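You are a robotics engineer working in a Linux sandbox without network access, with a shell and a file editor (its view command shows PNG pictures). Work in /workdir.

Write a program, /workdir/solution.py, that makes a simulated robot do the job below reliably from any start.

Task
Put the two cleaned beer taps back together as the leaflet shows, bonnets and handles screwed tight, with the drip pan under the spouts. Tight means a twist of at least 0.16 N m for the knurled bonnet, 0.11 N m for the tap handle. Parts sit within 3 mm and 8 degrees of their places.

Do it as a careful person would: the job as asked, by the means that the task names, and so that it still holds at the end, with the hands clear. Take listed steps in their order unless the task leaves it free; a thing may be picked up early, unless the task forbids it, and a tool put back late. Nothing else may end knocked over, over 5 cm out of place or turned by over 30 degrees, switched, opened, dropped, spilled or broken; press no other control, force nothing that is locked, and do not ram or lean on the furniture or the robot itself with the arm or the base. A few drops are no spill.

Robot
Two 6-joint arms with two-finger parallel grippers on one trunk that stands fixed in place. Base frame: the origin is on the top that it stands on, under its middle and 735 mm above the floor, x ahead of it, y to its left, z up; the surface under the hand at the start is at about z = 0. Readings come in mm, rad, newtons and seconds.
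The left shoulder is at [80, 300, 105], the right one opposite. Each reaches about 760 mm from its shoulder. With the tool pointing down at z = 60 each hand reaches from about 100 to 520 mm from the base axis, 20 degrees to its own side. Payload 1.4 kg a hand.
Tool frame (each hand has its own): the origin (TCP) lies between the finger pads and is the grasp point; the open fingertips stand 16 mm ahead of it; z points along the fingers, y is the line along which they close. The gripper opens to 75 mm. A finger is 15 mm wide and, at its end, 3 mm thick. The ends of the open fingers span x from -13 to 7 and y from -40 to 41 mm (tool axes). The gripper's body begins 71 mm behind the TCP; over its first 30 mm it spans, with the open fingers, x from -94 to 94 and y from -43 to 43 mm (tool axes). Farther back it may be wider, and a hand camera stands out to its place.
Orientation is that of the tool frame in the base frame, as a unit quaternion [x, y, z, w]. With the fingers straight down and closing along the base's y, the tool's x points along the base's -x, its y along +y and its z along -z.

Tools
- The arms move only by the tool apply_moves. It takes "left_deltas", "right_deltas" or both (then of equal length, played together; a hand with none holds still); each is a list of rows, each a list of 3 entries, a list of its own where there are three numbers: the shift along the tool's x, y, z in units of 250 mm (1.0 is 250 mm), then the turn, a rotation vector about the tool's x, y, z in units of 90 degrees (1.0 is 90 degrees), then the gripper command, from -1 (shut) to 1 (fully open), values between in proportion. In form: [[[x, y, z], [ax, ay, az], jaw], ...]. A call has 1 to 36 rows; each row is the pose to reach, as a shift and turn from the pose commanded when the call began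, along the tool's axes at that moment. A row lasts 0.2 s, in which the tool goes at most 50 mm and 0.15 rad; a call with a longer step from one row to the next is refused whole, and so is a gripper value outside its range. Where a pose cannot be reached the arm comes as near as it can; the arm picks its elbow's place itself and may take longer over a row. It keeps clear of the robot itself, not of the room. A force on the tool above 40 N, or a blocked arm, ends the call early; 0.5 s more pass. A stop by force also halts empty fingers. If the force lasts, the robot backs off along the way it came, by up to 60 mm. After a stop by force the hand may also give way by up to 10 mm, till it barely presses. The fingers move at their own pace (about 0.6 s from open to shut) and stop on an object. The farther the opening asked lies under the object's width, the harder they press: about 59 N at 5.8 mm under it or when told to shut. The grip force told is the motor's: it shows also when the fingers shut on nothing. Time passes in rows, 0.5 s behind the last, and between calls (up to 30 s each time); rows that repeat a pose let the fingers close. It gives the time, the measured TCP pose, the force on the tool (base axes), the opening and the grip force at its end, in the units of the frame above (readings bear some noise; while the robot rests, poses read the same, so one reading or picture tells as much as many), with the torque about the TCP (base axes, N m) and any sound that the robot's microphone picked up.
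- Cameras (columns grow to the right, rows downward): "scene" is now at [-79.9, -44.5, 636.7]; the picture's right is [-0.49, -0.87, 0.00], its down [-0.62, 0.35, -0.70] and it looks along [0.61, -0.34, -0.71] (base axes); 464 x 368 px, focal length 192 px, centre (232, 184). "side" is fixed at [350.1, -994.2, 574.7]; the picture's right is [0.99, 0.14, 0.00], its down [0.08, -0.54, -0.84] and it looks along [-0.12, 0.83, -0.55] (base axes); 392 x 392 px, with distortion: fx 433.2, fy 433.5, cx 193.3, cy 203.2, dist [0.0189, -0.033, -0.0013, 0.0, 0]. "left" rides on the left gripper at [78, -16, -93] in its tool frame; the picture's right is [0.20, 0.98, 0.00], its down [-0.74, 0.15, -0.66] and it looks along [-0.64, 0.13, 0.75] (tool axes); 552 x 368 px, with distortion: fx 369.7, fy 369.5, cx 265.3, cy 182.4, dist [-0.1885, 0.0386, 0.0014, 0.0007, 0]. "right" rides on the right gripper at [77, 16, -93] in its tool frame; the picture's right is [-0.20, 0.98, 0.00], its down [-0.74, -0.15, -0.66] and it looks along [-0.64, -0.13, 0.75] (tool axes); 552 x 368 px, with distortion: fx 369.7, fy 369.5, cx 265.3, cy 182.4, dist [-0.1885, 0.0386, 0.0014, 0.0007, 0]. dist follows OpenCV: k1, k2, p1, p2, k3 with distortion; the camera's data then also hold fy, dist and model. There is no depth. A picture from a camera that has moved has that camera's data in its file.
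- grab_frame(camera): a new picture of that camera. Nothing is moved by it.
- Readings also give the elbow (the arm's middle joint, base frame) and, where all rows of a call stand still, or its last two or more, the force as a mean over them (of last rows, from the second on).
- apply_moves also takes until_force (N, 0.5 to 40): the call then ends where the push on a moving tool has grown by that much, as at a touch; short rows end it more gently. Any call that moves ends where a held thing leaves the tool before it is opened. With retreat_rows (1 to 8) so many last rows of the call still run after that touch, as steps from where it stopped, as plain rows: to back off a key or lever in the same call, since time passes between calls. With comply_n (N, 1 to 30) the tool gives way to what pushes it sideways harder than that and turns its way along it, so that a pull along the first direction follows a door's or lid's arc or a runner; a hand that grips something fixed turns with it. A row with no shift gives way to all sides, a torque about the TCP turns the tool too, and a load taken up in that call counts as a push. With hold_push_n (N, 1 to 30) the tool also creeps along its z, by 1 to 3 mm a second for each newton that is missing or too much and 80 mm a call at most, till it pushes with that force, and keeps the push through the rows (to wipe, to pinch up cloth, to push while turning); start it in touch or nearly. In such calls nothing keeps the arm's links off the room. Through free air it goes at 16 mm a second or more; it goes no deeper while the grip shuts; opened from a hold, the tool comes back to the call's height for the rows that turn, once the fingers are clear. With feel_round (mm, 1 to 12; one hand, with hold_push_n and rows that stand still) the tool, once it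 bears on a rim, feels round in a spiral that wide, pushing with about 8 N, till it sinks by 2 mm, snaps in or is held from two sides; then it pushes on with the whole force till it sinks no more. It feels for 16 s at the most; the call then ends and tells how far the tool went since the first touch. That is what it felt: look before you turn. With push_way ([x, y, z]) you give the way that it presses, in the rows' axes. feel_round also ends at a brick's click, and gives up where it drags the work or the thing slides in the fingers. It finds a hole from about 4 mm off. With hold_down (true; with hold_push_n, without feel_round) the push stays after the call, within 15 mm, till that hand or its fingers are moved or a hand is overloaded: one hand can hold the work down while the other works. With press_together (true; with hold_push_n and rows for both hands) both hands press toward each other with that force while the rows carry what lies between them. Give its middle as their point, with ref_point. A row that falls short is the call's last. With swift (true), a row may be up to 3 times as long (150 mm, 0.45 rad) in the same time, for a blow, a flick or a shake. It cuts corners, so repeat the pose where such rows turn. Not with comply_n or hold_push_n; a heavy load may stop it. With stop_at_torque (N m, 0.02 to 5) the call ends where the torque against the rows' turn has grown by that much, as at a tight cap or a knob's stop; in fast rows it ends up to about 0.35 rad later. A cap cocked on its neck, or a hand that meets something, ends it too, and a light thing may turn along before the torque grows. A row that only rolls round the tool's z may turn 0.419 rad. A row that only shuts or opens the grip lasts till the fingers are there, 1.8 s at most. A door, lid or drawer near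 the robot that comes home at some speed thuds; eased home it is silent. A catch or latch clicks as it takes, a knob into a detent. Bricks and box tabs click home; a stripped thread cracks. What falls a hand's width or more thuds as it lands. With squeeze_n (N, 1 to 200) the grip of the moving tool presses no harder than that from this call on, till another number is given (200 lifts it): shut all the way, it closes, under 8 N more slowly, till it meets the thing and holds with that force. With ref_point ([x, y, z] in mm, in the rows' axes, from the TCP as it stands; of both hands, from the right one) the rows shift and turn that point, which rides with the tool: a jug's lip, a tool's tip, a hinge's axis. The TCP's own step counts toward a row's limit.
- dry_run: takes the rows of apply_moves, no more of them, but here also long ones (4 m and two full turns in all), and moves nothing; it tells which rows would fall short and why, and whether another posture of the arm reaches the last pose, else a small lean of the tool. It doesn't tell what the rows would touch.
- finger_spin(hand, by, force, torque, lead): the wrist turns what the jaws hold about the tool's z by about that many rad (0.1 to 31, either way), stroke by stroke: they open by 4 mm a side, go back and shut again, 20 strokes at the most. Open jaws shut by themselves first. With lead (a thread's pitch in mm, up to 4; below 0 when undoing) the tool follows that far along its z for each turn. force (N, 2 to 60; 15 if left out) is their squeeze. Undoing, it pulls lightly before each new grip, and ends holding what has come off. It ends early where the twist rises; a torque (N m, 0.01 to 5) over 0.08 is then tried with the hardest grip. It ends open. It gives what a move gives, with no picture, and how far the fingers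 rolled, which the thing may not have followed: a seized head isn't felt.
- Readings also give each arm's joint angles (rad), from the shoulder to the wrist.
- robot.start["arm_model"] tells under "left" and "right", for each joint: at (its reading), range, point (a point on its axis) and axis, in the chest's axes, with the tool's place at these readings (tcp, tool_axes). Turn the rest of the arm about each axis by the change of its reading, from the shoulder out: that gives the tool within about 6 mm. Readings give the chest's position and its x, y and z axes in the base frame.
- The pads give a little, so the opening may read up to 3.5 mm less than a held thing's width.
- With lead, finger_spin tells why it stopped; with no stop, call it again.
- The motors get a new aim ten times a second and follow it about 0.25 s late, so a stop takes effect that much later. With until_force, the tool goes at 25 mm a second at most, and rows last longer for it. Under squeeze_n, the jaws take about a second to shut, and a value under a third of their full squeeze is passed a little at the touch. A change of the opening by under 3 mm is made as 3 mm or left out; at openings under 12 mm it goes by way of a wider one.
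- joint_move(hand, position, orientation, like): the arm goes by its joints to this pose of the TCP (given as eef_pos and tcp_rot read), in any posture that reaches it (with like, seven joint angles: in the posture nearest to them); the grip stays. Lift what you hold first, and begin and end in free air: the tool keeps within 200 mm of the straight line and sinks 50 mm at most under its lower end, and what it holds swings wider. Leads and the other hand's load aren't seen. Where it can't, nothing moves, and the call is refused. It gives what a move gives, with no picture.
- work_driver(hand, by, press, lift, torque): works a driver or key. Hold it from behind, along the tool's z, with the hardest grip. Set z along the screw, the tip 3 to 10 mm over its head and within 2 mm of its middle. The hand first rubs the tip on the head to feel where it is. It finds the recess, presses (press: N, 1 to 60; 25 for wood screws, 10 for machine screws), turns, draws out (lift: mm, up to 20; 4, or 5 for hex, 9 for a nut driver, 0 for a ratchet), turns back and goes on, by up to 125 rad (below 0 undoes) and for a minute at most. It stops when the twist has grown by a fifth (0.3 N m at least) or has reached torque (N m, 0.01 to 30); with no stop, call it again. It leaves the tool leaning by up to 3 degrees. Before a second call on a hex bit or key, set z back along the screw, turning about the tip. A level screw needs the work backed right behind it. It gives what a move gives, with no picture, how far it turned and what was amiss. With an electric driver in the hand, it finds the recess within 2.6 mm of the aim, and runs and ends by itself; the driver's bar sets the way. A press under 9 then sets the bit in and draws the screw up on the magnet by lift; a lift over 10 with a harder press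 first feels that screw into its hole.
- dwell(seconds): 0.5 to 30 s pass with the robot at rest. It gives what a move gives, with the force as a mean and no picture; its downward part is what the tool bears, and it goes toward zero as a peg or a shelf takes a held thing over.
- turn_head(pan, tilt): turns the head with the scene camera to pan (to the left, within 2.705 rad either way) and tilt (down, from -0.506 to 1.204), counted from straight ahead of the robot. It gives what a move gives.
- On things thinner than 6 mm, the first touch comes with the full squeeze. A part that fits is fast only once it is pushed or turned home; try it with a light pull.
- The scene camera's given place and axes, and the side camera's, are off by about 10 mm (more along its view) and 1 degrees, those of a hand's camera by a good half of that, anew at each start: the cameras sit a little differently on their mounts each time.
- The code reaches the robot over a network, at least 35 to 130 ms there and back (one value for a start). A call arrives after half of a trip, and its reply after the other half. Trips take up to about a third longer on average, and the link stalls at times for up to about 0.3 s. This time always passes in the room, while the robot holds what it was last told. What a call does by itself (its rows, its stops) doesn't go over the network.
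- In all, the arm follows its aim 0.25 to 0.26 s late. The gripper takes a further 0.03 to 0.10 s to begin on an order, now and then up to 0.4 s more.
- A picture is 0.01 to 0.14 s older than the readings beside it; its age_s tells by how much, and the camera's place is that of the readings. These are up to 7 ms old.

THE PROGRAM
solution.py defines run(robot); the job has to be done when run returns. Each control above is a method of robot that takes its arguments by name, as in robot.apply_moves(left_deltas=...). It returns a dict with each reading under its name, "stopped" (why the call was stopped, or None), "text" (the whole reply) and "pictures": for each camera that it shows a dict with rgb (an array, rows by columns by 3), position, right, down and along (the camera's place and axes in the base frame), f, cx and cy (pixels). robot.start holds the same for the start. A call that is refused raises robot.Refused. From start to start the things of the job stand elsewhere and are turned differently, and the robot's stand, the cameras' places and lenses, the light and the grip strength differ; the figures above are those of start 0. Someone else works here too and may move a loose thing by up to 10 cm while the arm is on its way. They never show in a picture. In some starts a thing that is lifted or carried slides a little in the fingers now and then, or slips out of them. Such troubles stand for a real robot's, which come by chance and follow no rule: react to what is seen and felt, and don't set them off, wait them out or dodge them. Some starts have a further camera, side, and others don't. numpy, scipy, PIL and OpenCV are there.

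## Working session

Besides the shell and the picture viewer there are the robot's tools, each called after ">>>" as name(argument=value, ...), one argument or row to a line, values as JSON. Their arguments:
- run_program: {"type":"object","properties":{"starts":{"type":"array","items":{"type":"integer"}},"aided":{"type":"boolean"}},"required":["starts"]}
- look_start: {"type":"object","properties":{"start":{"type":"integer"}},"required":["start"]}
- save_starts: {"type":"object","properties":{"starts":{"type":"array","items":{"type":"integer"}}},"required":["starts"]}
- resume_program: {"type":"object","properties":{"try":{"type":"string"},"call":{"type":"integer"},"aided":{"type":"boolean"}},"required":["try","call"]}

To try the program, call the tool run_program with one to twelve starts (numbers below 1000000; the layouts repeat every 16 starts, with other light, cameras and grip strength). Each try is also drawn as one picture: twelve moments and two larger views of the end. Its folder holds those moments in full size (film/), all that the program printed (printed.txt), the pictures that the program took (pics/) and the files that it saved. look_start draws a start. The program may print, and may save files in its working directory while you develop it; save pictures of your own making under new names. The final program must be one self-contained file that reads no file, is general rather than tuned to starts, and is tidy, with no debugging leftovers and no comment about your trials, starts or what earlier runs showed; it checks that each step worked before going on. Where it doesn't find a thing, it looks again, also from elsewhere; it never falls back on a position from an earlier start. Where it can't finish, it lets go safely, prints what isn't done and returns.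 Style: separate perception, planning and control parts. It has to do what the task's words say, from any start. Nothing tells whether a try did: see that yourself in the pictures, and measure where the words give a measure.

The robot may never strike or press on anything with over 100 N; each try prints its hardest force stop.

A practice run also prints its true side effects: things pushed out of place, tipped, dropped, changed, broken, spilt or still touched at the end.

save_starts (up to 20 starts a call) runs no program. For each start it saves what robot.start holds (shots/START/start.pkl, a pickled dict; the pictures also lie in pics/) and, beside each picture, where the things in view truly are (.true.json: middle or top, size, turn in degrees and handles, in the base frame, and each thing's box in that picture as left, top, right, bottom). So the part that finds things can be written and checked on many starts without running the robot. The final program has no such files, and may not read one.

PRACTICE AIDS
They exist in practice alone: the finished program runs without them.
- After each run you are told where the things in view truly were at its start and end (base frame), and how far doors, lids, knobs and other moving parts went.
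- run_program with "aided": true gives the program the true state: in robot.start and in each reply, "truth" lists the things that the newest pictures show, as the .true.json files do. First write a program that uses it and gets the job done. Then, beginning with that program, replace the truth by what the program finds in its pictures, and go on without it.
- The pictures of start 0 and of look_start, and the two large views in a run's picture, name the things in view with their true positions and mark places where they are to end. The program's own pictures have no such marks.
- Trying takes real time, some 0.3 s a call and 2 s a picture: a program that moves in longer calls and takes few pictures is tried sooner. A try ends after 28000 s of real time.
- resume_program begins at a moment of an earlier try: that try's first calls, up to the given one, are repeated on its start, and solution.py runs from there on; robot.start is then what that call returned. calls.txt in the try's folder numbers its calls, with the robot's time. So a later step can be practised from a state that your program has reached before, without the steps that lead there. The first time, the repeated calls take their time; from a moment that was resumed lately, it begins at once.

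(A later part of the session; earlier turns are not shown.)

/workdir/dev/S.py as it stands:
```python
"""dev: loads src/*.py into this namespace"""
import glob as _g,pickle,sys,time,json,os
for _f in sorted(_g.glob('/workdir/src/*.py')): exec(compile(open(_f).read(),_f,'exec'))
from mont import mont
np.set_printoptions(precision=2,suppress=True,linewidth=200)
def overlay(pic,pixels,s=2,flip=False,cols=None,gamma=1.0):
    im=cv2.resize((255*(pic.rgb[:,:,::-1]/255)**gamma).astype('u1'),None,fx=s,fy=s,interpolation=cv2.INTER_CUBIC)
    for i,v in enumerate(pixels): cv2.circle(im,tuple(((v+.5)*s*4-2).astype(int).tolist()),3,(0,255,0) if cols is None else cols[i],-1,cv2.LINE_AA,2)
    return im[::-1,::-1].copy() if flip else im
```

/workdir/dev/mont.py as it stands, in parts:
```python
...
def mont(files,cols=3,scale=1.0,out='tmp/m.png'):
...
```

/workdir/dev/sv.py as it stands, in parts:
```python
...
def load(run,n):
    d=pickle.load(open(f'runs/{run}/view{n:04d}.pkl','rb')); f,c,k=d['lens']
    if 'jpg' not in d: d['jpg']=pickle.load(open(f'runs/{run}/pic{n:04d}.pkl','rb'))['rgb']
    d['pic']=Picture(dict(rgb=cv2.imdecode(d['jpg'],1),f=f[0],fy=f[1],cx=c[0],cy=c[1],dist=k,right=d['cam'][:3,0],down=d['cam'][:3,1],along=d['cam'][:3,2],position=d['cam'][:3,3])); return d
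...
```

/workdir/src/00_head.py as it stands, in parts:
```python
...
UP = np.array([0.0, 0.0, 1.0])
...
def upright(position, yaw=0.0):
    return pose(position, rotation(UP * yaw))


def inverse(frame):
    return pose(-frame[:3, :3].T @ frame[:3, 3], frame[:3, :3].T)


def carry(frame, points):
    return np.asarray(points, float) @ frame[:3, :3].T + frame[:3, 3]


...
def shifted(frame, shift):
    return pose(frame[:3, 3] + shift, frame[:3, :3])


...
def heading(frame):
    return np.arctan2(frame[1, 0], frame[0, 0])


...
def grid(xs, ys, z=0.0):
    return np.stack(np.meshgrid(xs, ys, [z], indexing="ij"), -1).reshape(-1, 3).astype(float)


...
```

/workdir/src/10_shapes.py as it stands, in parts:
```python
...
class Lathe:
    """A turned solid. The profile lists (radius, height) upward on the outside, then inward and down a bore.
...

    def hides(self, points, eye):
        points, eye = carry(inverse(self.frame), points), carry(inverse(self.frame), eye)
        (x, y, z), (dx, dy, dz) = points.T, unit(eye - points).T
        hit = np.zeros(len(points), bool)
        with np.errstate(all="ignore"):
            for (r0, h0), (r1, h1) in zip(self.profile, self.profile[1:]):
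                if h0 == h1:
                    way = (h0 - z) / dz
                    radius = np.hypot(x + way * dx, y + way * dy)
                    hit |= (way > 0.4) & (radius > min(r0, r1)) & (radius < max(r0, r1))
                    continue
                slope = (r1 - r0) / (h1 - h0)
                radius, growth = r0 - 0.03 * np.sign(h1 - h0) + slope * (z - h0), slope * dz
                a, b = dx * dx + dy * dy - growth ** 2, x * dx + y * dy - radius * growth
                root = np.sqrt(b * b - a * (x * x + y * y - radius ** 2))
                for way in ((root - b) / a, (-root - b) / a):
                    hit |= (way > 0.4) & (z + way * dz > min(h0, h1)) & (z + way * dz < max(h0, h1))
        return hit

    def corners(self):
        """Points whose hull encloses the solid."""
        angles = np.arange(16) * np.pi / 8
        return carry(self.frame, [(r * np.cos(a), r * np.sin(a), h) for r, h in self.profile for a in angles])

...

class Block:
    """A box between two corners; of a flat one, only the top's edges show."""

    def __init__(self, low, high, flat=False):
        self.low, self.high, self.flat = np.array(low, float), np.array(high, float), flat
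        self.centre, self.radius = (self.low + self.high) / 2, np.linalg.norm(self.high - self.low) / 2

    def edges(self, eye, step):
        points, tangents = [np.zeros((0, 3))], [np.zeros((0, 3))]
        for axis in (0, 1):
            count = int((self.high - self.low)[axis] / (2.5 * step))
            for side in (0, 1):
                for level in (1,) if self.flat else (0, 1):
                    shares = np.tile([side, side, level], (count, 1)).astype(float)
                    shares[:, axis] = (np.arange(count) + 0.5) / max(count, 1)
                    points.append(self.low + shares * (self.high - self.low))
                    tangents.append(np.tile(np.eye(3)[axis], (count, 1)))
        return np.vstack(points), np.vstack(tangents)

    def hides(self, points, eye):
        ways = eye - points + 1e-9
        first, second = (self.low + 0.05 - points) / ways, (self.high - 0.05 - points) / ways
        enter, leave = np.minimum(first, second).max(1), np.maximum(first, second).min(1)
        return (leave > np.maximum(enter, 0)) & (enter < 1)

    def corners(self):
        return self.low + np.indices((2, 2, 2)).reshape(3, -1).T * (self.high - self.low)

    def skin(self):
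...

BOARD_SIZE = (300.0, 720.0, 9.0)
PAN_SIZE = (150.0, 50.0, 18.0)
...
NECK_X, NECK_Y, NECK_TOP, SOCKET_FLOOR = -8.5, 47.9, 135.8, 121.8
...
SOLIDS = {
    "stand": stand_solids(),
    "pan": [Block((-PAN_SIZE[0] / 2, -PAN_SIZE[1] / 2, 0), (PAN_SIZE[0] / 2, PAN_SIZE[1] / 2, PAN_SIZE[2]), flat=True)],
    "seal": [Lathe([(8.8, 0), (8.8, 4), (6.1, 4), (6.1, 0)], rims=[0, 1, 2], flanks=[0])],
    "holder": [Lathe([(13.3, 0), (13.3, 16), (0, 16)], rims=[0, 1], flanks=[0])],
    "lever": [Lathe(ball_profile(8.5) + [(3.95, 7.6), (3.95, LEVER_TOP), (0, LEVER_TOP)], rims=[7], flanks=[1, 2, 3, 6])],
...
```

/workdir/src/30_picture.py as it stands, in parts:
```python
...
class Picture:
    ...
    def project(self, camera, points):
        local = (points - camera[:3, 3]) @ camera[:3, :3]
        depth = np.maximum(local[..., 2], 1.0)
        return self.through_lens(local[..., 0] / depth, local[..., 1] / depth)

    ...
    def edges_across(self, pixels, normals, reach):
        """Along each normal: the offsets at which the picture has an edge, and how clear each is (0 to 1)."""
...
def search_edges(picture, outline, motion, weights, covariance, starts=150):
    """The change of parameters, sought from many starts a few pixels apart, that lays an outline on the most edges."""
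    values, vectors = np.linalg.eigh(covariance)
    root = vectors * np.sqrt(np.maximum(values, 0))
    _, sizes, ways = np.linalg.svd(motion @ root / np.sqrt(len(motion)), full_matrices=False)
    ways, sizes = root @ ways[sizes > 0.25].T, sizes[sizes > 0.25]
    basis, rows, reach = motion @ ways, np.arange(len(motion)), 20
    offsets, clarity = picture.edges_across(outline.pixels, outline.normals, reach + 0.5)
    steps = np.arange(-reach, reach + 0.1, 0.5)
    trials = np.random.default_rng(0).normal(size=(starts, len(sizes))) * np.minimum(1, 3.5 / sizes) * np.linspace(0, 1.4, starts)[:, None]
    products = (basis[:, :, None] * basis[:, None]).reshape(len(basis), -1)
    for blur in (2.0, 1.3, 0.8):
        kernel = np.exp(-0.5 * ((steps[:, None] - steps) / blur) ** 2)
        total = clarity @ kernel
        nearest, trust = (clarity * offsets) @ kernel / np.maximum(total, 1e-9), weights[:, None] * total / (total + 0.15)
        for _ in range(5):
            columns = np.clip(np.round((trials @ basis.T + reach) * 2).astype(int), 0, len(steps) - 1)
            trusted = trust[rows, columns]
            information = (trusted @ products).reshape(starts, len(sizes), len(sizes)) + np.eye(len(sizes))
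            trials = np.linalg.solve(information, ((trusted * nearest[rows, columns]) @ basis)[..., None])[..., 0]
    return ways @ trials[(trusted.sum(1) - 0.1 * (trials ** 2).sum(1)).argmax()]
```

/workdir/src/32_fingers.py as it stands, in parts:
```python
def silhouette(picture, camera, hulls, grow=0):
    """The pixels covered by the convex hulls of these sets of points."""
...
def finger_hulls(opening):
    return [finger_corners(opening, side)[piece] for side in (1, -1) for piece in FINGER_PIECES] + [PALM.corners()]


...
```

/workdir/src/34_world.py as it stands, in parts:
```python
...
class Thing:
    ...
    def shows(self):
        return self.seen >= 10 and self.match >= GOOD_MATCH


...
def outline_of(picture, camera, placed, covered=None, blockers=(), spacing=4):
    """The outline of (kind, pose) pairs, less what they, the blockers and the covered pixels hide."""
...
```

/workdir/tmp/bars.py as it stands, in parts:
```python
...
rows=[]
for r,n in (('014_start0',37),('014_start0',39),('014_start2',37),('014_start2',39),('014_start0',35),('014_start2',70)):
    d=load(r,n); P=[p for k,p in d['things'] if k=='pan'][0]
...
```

View /workdir/tmp/m.png

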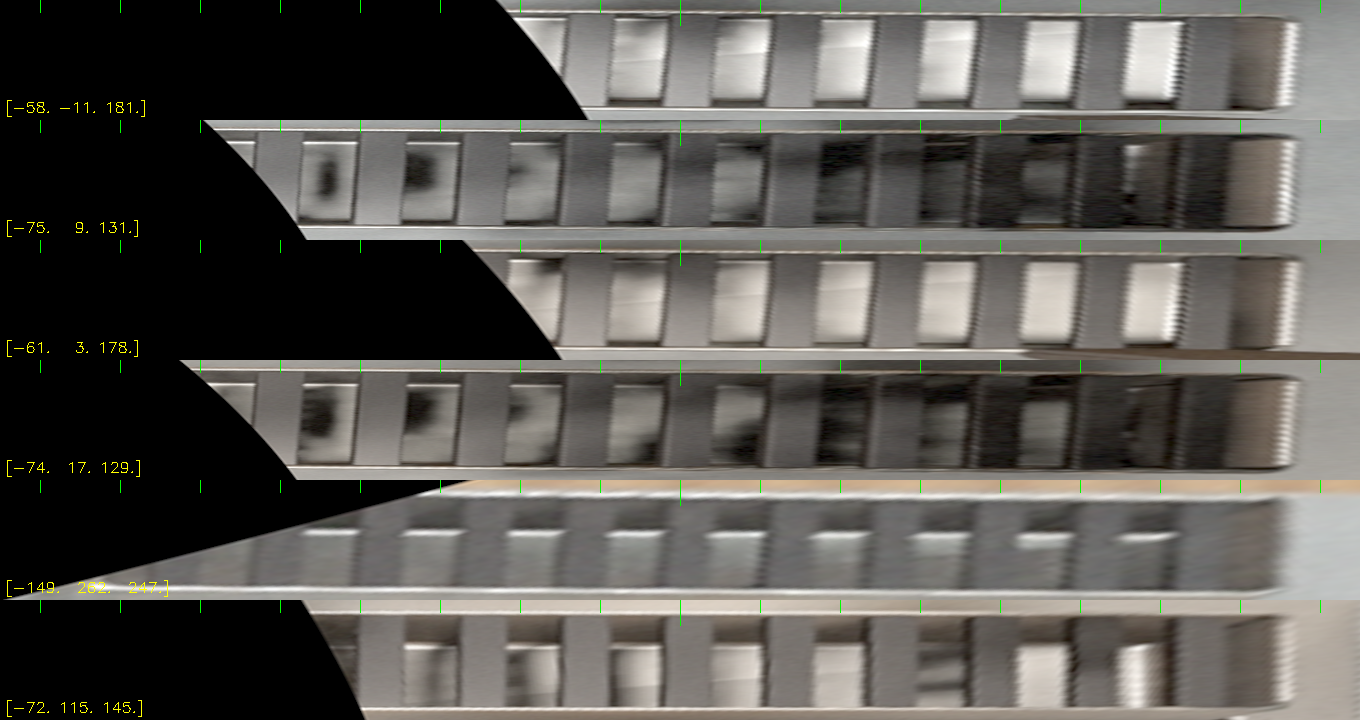

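```bash
cd /workdir && python - <<'EOF'
p='src/10_shapes.py'; s=open(p).read()
a=s.index("class Block:"); b=s.index("    def hides(self, points, eye):\n        ways")
s=s[:a]+'''class Block:
    """A box between two corners. The edges that show are those of its top, its bottom or its posts."""

    def __init__(self, low, high, shown=("top", "bottom")):
        self.low, self.high, self.shown = np.array(low, float), np.array(high, float), shown
        self.centre, self.radius = (self.low + self.high) / 2, np.linalg.norm(self.high - self.low) / 2

    def edges(self, eye, step):
        lines = [(axis, [side, side, level]) for level, name in enumerate(("bottom", "top")) if name in self.shown
                 for axis in (0, 1) for side in (0, 1)]
        lines += [(2, [x, y, 0]) for x in (0, 1) for y in (0, 1) if "posts" in self.shown]
        points, tangents = [np.zeros((0, 3))], [np.zeros((0, 3))]
        for axis, corner in lines:
            count = int((self.high - self.low)[axis] / (step * (2.5 if self.radius > 15 else 0.7)))
            shares = np.tile(corner, (count, 1)).astype(float)
            shares[:, axis] = (np.arange(count) + 0.5) / max(count, 1)
            points.append(self.low + shares * (self.high - self.low))
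            tangents.append(np.tile(np.eye(3)[axis], (count, 1)))
        return np.vstack(points), np.vstack(tangents)

'''+s[b:]
s=s.replace("""    "pan": [Block((-PAN_SIZE[0] / 2, -PAN_SIZE[1] / 2, 0), (PAN_SIZE[0] / 2, PAN_SIZE[1] / 2, PAN_SIZE[2]), flat=True)],
""","""    "pan": [Block((-PAN_SIZE[0] / 2, -PAN_SIZE[1] / 2, 0), (PAN_SIZE[0] / 2, PAN_SIZE[1] / 2, PAN_SIZE[2]), ["top"])]
    + [Block((x - 2.9, -19, 17), (x + 2.9, 19, PAN_SIZE[2]), ["top"]) for x in 12.9 * np.arange(-5, 6)],
""")
open(p,'w').write(s)
p='src/30_picture.py'; s=open(p).read()
s=s.replace("""    return ways @ trials[(trusted.sum(1) - 0.1 * (trials ** 2).sum(1)).argmax()]""","""    return ways @ trials[(np.minimum(total[rows, columns], 1) @ weights - 0.1 * (trials ** 2).sum(1)).argmax()]""")
open(p,'w').write(s)
EOF
cat > tmp/tongue.py <<'EOF'
import sys; sys.path.insert(0,'dev')
from sv import *
D=[(load('014_start0',n),np.radians(y)) for n,y in ((145,90),(147,110))]+[(load('014_start2',n),np.radians(y)) for n,y in ((154,0),(156,-35))]
base=SOLIDS['lever'][0]
def outl(d,yaw,a,b,z,dx=0,dy=0):
    SOLIDS['tongue']=[Block((-a/2,-b/2,z),(a/2,b/2,-6),['bottom','posts'])]
    H=d['held'][1]; T=d['cam']@inverse(d['mount']); L=T@H; L=L@upright(0,yaw-heading(L)); H=shifted(inverse(T)@L,[dx,dy,0])
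    return outline_of(d['pic'],d['mount'],[('tongue',H)],None,[('lever',H)],spacing=2)
res=[]
for a in (7,8,9,10,11):
  for b in (4,5,6):
    for z in (-16,-17,-18):
      sc=[]
      for d,yaw in D:
        o=outl(d,yaw,a,b,z); best=0
        E=d['pic'].edges_across(o.pixels,o.normals,5)
        for sx in np.arange(-2,2.1,.5):
          for sy in np.arange(-1.5,1.6,.5):
            e=o.normals@[sx,sy]; best=max(best,np.minimum((E[1]*np.exp(-.5*((E[0]-e[:,None])/.7)**2)).sum(1),1).mean())
        sc.append(best)
      res.append((np.mean(sc),a,b,z,np.round(sc,2)))
res.sort(key=lambda r:-r[0]); print(*res[:6],sep='\n')
_,a,b,z,_=res[0]; ims=[]
for d,yaw in D:
    o=outl(d,yaw,a,b,z); o2=outline_of(d['pic'],d['mount'],[('lever',d['held'][1])],spacing=3); im=overlay(d['pic'],np.vstack([o.pixels,o2.pixels]),5,True,None,.7); u=(d['pic'].size-1-o.pixels.mean(0))*5
    ims.append(im[int(u[1])-720:int(u[1])+100,int(u[0])-170:int(u[0])+170])
mont(ims,4,1)
EOF
python tmp/tongue.py
```

```text
(np.float64(0.5106366644773304), 10, 5, -17, array([0.52, 0.46, 0.46, 0.61]))
(np.float64(0.49977621799529914), 10, 5, -18, array([0.5 , 0.44, 0.45, 0.61]))
(np.float64(0.4890269414686059), 9, 6, -18, array([0.52, 0.52, 0.44, 0.48]))
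(np.float64(0.47367551298303295), 10, 5, -16, array([0.47, 0.45, 0.38, 0.6 ]))
(np.float64(0.47310135986158053), 9, 5, -18, array([0.43, 0.41, 0.45, 0.61]))
(np.float64(0.47137865497794396), 11, 5, -18, array([0.44, 0.42, 0.45, 0.58]))
```

View /workdir/tmp/m.png

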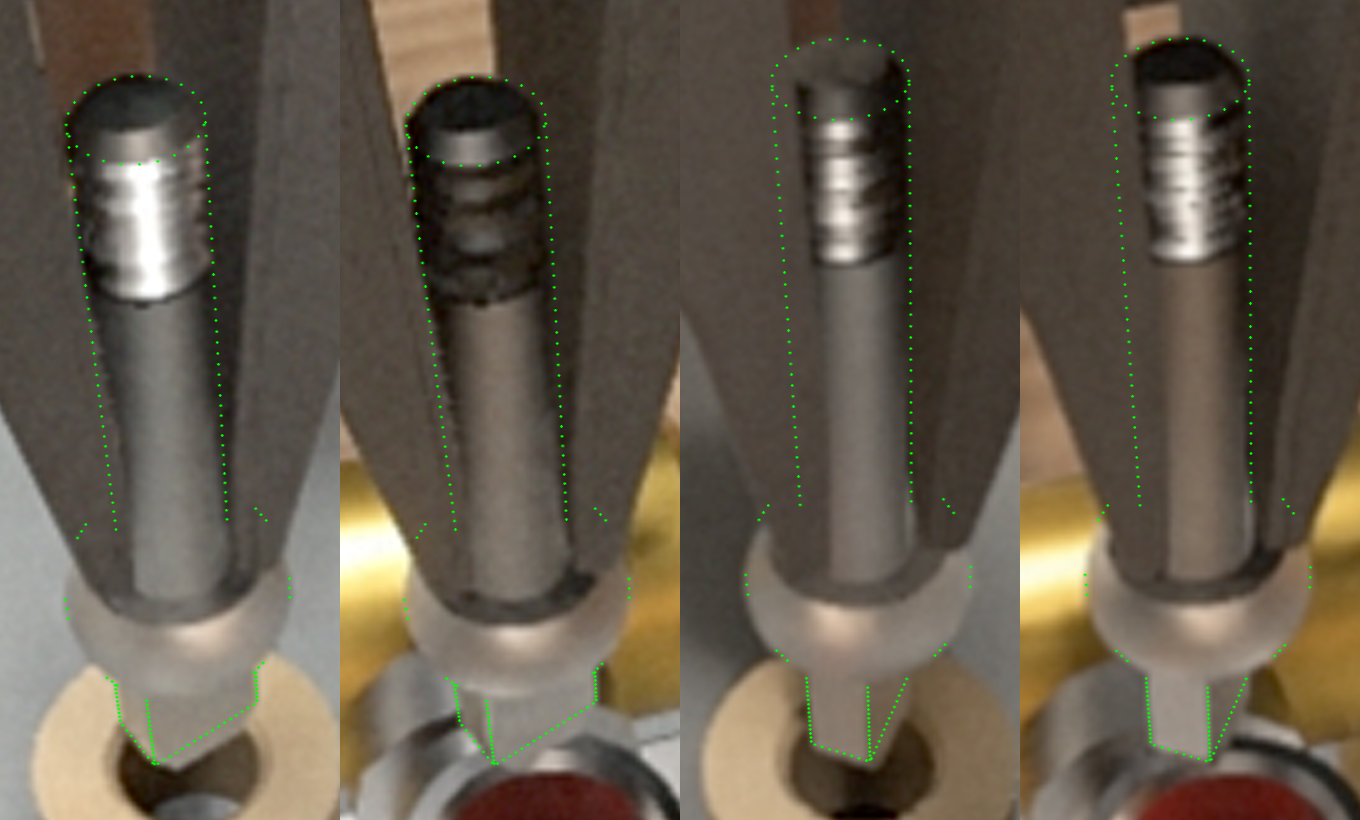

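```bash
cd /workdir && cat > tmp/z.py <<'EOF'
import sys; sys.path.insert(0,'dev')
from sv import *
ims=[]
for r,n in (('014_start0',143),('014_start0',145),('014_start0',147),('014_start2',152),('014_start2',154),('014_start2',156)):
    d=load(r,n); u=d['pic'].project(d['mount'],carry(d['held'][1],[0,0,-15])); x,y=u.astype(int)
    im=d['pic'].rgb[y-30:y+22,x-22:x+22,::-1]; im=np.clip((im-40)*1.7,0,255).astype('u1')[::-1,::-1]
    ims.append(cv2.resize(im,None,fx=7,fy=7,interpolation=cv2.INTER_CUBIC))
for r,n in (('014_start0',147),('014_start2',156)):
    d=load(r,n); S=[p for k,p in d['things'] if k=='stand'][0]; side=-1 if '0' in r[-1] else 1
    g=grid(NECK_X+np.arange(13,-13,-1/14),side*NECK_Y+np.arange(11,-11,-1/14),SOCKET_FLOOR).reshape(364,308,3)
    im=cv2.remap(d['pic'].rgb,d['pic'].project(d['cam'],carry(S,g)).astype('f4'),None,cv2.INTER_CUBIC)[:,:,::-1]; im=np.clip(im*1.6,0,255).astype('u1').copy()
    cv2.rectangle(im,(154-42,182-77),(154+42,182+77),(0,255,0),1); ims.append(im)
mont(ims,4,1)
EOF
python tmp/z.py
```

```text
(no output)
```

View /workdir/tmp/m.png

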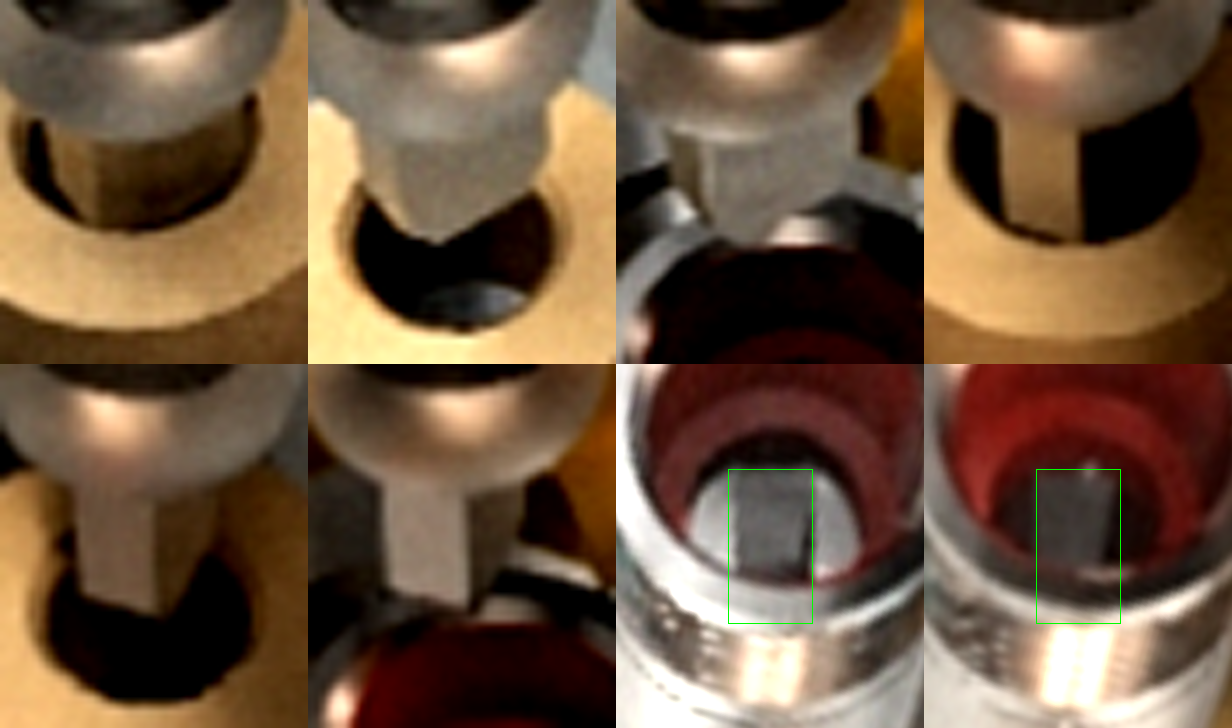

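```bash
cd /workdir && python - <<'EOF'
p='src/10_shapes.py'; s=open(p).read()
a=s.index("class Block:"); b=s.index("BOARD_SIZE =")
s=s[:a]+'''class Faceted:
    """A convex solid with flat faces; lines name the pairs of its corners between which an edge shows."""

    def __init__(self, corners, lines):
        self.points, self.lines = np.array(corners, float), lines
        self.faces = np.unique(ConvexHull(self.points).equations.round(6), axis=0)
        self.centre = self.points.mean(0)
        self.radius = np.linalg.norm(self.points - self.centre, axis=1).max()

    def edges(self, eye, step):
        points, tangents = [np.zeros((0, 3))], [np.zeros((0, 3))]
        for start, end in self.points[np.array(self.lines, int).reshape(-1, 2)]:
            count = int(np.linalg.norm(end - start) / (step * (2.5 if self.radius > 15 else 0.6)))
            points.append(start + np.outer((np.arange(count) + 0.5) / max(count, 1), end - start))
            tangents.append(np.tile(end - start, (count, 1)))
        return np.vstack(points), np.vstack(tangents)

    def hides(self, points, eye):
        heights = points @ self.faces[:, :3].T + self.faces[:, 3] + 0.05
        rates = (eye - points) @ self.faces[:, :3].T + 1e-9
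        enter, leave = np.where(rates < 0, -heights / rates, 0).max(1), np.where(rates > 0, -heights / rates, 1).min(1)
        return leave > enter

    def corners(self):
        return self.points

    def skin(self):
        """Points all over the top of the solid's bounding box."""
        low, high = self.points.min(0), self.points.max(0)
        return grid(*(np.linspace(a, b, 2 + int((b - a) / 12)) for a, b in zip(low[:2], high[:2])), high[2])


def block(low, high, bottom_shows=True):
    corners = low + np.indices((2, 2, 2)).reshape(3, -1).T * np.subtract(high, low)
    top = [(1, 3), (3, 7), (7, 5), (5, 1)]
    return Faceted(corners, top + [(a - 1, b - 1) for a, b in top if bottom_shows])


def plate(profile, thickness):
    """A flat solid whose (x, z) profile is open at the top."""
    corners = [(x, side * thickness / 2, z) for x, z in profile for side in (1, -1)]
    return Faceted(corners, [(i, i + 2) for i in range(len(corners) - 2)] + [(i, i + 1) for i in range(2, len(corners) - 2, 2)])


'''+s[b:]
s=s.replace("Block(","block(").replace(', ["top"])',', False)')
open(p,'w').write(s)
EOF
grep -n "Block" src/*.py; cat > tmp/tongue.py <<'EOF'
import sys; sys.path.insert(0,'dev')
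from sv import *
from scipy.optimize import minimize
D=[(load('014_start0',n),np.radians(y)) for n,y in ((143,90),(145,90),(147,110))]+[(load('014_start2',n),np.radians(y)) for n,y in ((152,0),(154,0),(156,-35))]
def outl(d,yaw,p):
    a,b,t,z1,z0=p; SOLIDS['tongue']=[plate([(-a,-6),(-a,z1),(-t,z0),(t,z0),(a,z1),(a,-6)],b)]
    H=d['held'][1]; T=d['cam']@inverse(d['mount']); L=T@H; L=L@upright(0,yaw-heading(L)); H=inverse(T)@L
    return outline_of(d['pic'],d['mount'],[('tongue',H)],None,[('lever',H)]+[(k,inverse(T)@f) for k,f in d['things'] if k=='holder'],spacing=2)
SOLIDS['holder']=[Lathe([(13.3, 0), (13.3, 16), (6.5, 16),(6.5,0)])]
S=np.stack(np.meshgrid(np.arange(-2,2.1,.25),np.arange(-1.5,1.6,.25)),-1).reshape(-1,2)
def score(d,yaw,p):
    o=outl(d,yaw,p); E=d['pic'].edges_across(o.pixels,o.normals,5); e=S@o.normals.T
    return np.minimum((E[1]*np.exp(-.5*((E[0]-e[:,:,None])/.7)**2)).sum(2),1).mean(1).max()
f=lambda p:-np.mean([score(d,y,p) for d,y in D])
best=min((minimize(f,p0,method='Nelder-Mead',options=dict(maxfev=250,initial_simplex=np.vstack([p0,p0+np.eye(5)*.7]))) for p0 in (np.array([5,5,3,-14.,-17]),np.array([5,4.5,2,-13.,-17.5]),np.array([5,5,3.5,-15.,-17.5]))),key=lambda r:r.fun); p=best.x; print(p,best.fun)
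for d,y in D: print(np.array([score(d,y+a,p) for a in np.radians(np.arange(-90,90,10))]).round(2))
ims=[]
for d,yaw in D:
    o=outl(d,yaw,p); im=overlay(d['pic'],o.pixels,6,True,None,.7); u=(d['pic'].size-1-o.pixels.mean(0))*6
    ims.append(im[int(u[1])-130:int(u[1])+100,int(u[0])-120:int(u[0])+120])
mont(ims,6,1)
EOF
python tmp/tongue.py
```

```text
[  5.68   4.68   3.84 -15.55 -18.65] -0.6296317705444654
[0.22 0.31 0.32 0.48 0.52 0.54 0.64 0.62 0.56 0.62 0.46 0.41 0.38 0.33 0.31 0.35 0.2  0.21]
[0.35 0.27 0.32 0.32 0.34 0.39 0.43 0.43 0.46 0.57 0.47 0.37 0.31 0.26 0.33 0.34 0.27 0.29]
[0.33 0.31 0.38 0.41 0.44 0.38 0.47 0.46 0.49 0.52 0.46 0.33 0.39 0.35 0.47 0.44 0.32 0.3 ]
[0.32 0.32 0.31 0.37 0.43 0.42 0.47 0.32 0.33 0.67 0.6  0.31 0.25 0.45 0.43 0.34 0.34 0.29]
[0.28 0.26 0.27 0.3  0.31 0.46 0.36 0.31 0.4  0.68 0.4  0.25 0.18 0.33 0.36 0.21 0.2  0.22]
[0.28 0.2  0.21 0.24 0.4  0.39 0.32 0.23 0.36 0.71 0.55 0.34 0.34 0.38 0.41 0.29 0.32 0.31]
```

View /workdir/tmp/m.png

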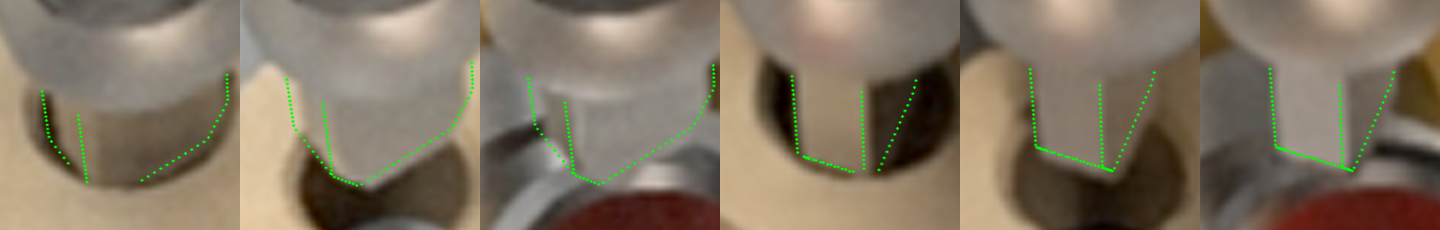

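```bash
cd /workdir && cat > dev/shape.py <<'EOF'
"""fit shape parameters to saved views"""
from sv import *
from scipy.optimize import minimize
def clarity(d,placed,blur=.7,blockers=()):
    if 'cov' not in d: d['cov']=silhouette(d['pic'],d['mount'],finger_hulls(d['opening']),2)
    o=outline_of(d['pic'],d['cam'],placed,d['cov'],blockers,spacing=2)
    if not len(o): return np.zeros(0),o
    E=d['pic'].edges_across(o.pixels,o.normals,int(3*blur+2)); return np.minimum((E[1]*np.exp(-.5*(E[0]/blur)**2)).sum(1),1),o
def fit(f,p0,step=.7,n=300):
    p=np.array(p0,float)
    for blur in (1.5,.7):
        r=minimize(lambda p:-np.concatenate([c for c,o in f(p,blur)]).mean(),p,method='Nelder-Mead',options=dict(maxfev=n,initial_simplex=np.vstack([p,p+np.eye(len(p))*step]))); p=r.x; print(p,-r.fun)
    return p
def crops(D,R,s,w,h,cols):
    ims=[]
    for d,(c,o) in zip(D,R):
        im=overlay(d['pic'],o.pixels,s,True,None,.7); u=(d['pic'].size-1-o.pixels.mean(0))*s; im=cv2.copyMakeBorder(im,h,h,w,w,0); ims.append(im[int(u[1]):int(u[1])+2*h,int(u[0]):int(u[0])+2*w])
    mont(ims,cols,1)
EOF
cat > tmp/lv.py <<'EOF'
import sys; sys.path.insert(0,'dev')
from shape import *
D=[]
for r,ns,k in (('014_start0',(128,130,132,35,68,70),0),('014_start2',(140,142,144,23,108,110),1)):
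    for n in ns:
        try: d=load(r,n)
        except Exception: continue
        d['H']=sorted([f for kk,f in d['things'] if kk=='holder'],key=lambda f:f[1,3])[k]; D.append(d)
def f(p,blur):
    zc,R,top,ch,rs=p
    SOLIDS['lever']=[Lathe([(R*np.cos(a),R*np.sin(a)) for a in np.radians([-60,-45,-30,-15,0,15,30,45])]+[(rs,R*.707),(rs,top-zc-ch),(rs-ch,top-zc),(0,top-zc)],rims=[10],flanks=[0,1,2,3,4,5,6,8])]
    return [clarity(d,[('lever',shifted(d['H'],UP*zc))],blur,[('holder',d['H'])]) for d in D]
p=fit(f,[20,8.5,64,1.2,4]); R=f(p,.7); print([len(c) for c,o in R]); k=[i for i,(c,o) in enumerate(R) if len(c)>20][:8]; crops([D[i] for i in k],[R[i] for i in k],4,85,230,8)
EOF
python tmp/lv.py
```

```text
[19.79  8.33 64.05  1.03  3.97] 0.7402239657711426
[19.75  8.31 64.01  1.13  3.99] 0.5934070676043638
[99, 125, 154, 28, 6, 0, 101, 125, 156, 62, 3, 0]
```

View /workdir/tmp/m.png

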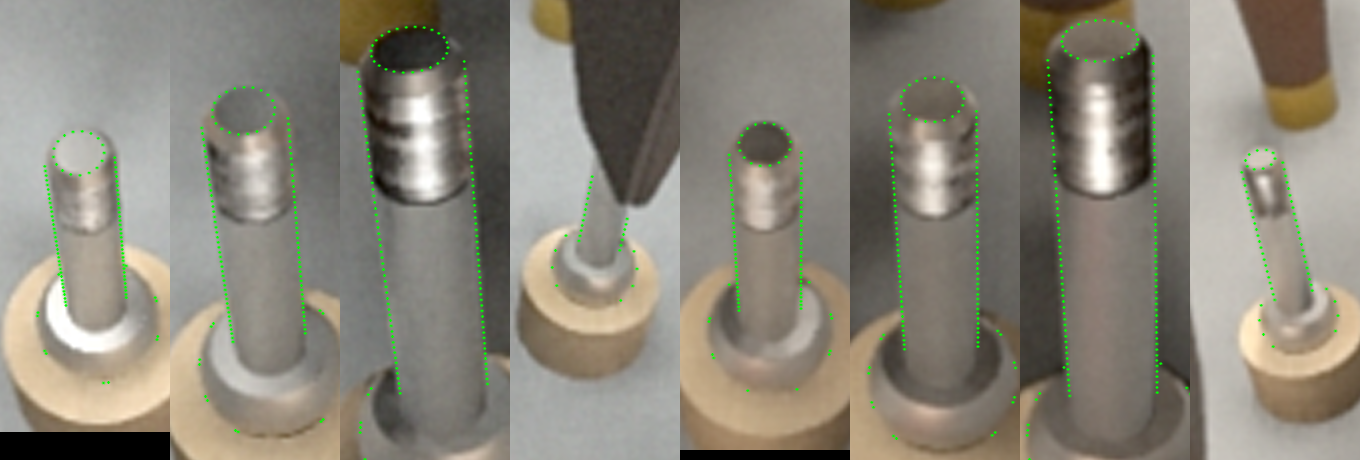

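```bash
cd /workdir && python - <<'EOF'
s=open('tmp/lv.py').read()
a=s.index("def f(p,blur)")
s=s[:a]+'''def f(p,blur):
    zc,R,zt,rt,zf=p
    SOLIDS['lever']=[Lathe([(R*np.cos(a),R*np.sin(a)) for a in np.radians([-60,-45,-30,-15,0,15,28])]+[(rt,zf-zc),(4,zf-zc),(4,zt-zc),(4,62.85-zc),(2.85,64-zc),(0,64-zc)],rims=[7,9],flanks=[0,1,2,3,4,5,6])]
    return [clarity(d,[('lever',shifted(d['H'],UP*zc))],blur,[('holder',d['H'])]) for d in D]
p=fit(f,[19.8,8.4,51.5,6.5,25.2]); R=f(p,.7)
'''
open('tmp/lv2.py','w').write(s)
EOF
python tmp/lv2.py; grep -h "grip (0" runs/014_*/trace.txt
```

```text
[19.89  8.22 52.11  6.86 24.63] 0.8183333358363822
[19.73  8.29 52.66  6.6  24.23] 0.6000707373260743
[43|57] grip (0, 25) 49.8 22.8
[61|95] grip (0, 10) 0.0 0.1
[76|130] grip (0, 8) 16.9 7.4
[106|185] grip (0, 8) 16.7 7.6
[138|247] grip (0, 20) 6.7 42.8
[47|68] grip (0, 25) 50.2 22.1
[65|106] grip (0, 10) 0.0 34.4
[82|148] grip (0, 8) 17.1 7.4
[115|212] grip (0, 8) 16.7 7.9
[147|272] grip (0, 20) 6.8 41.7
```

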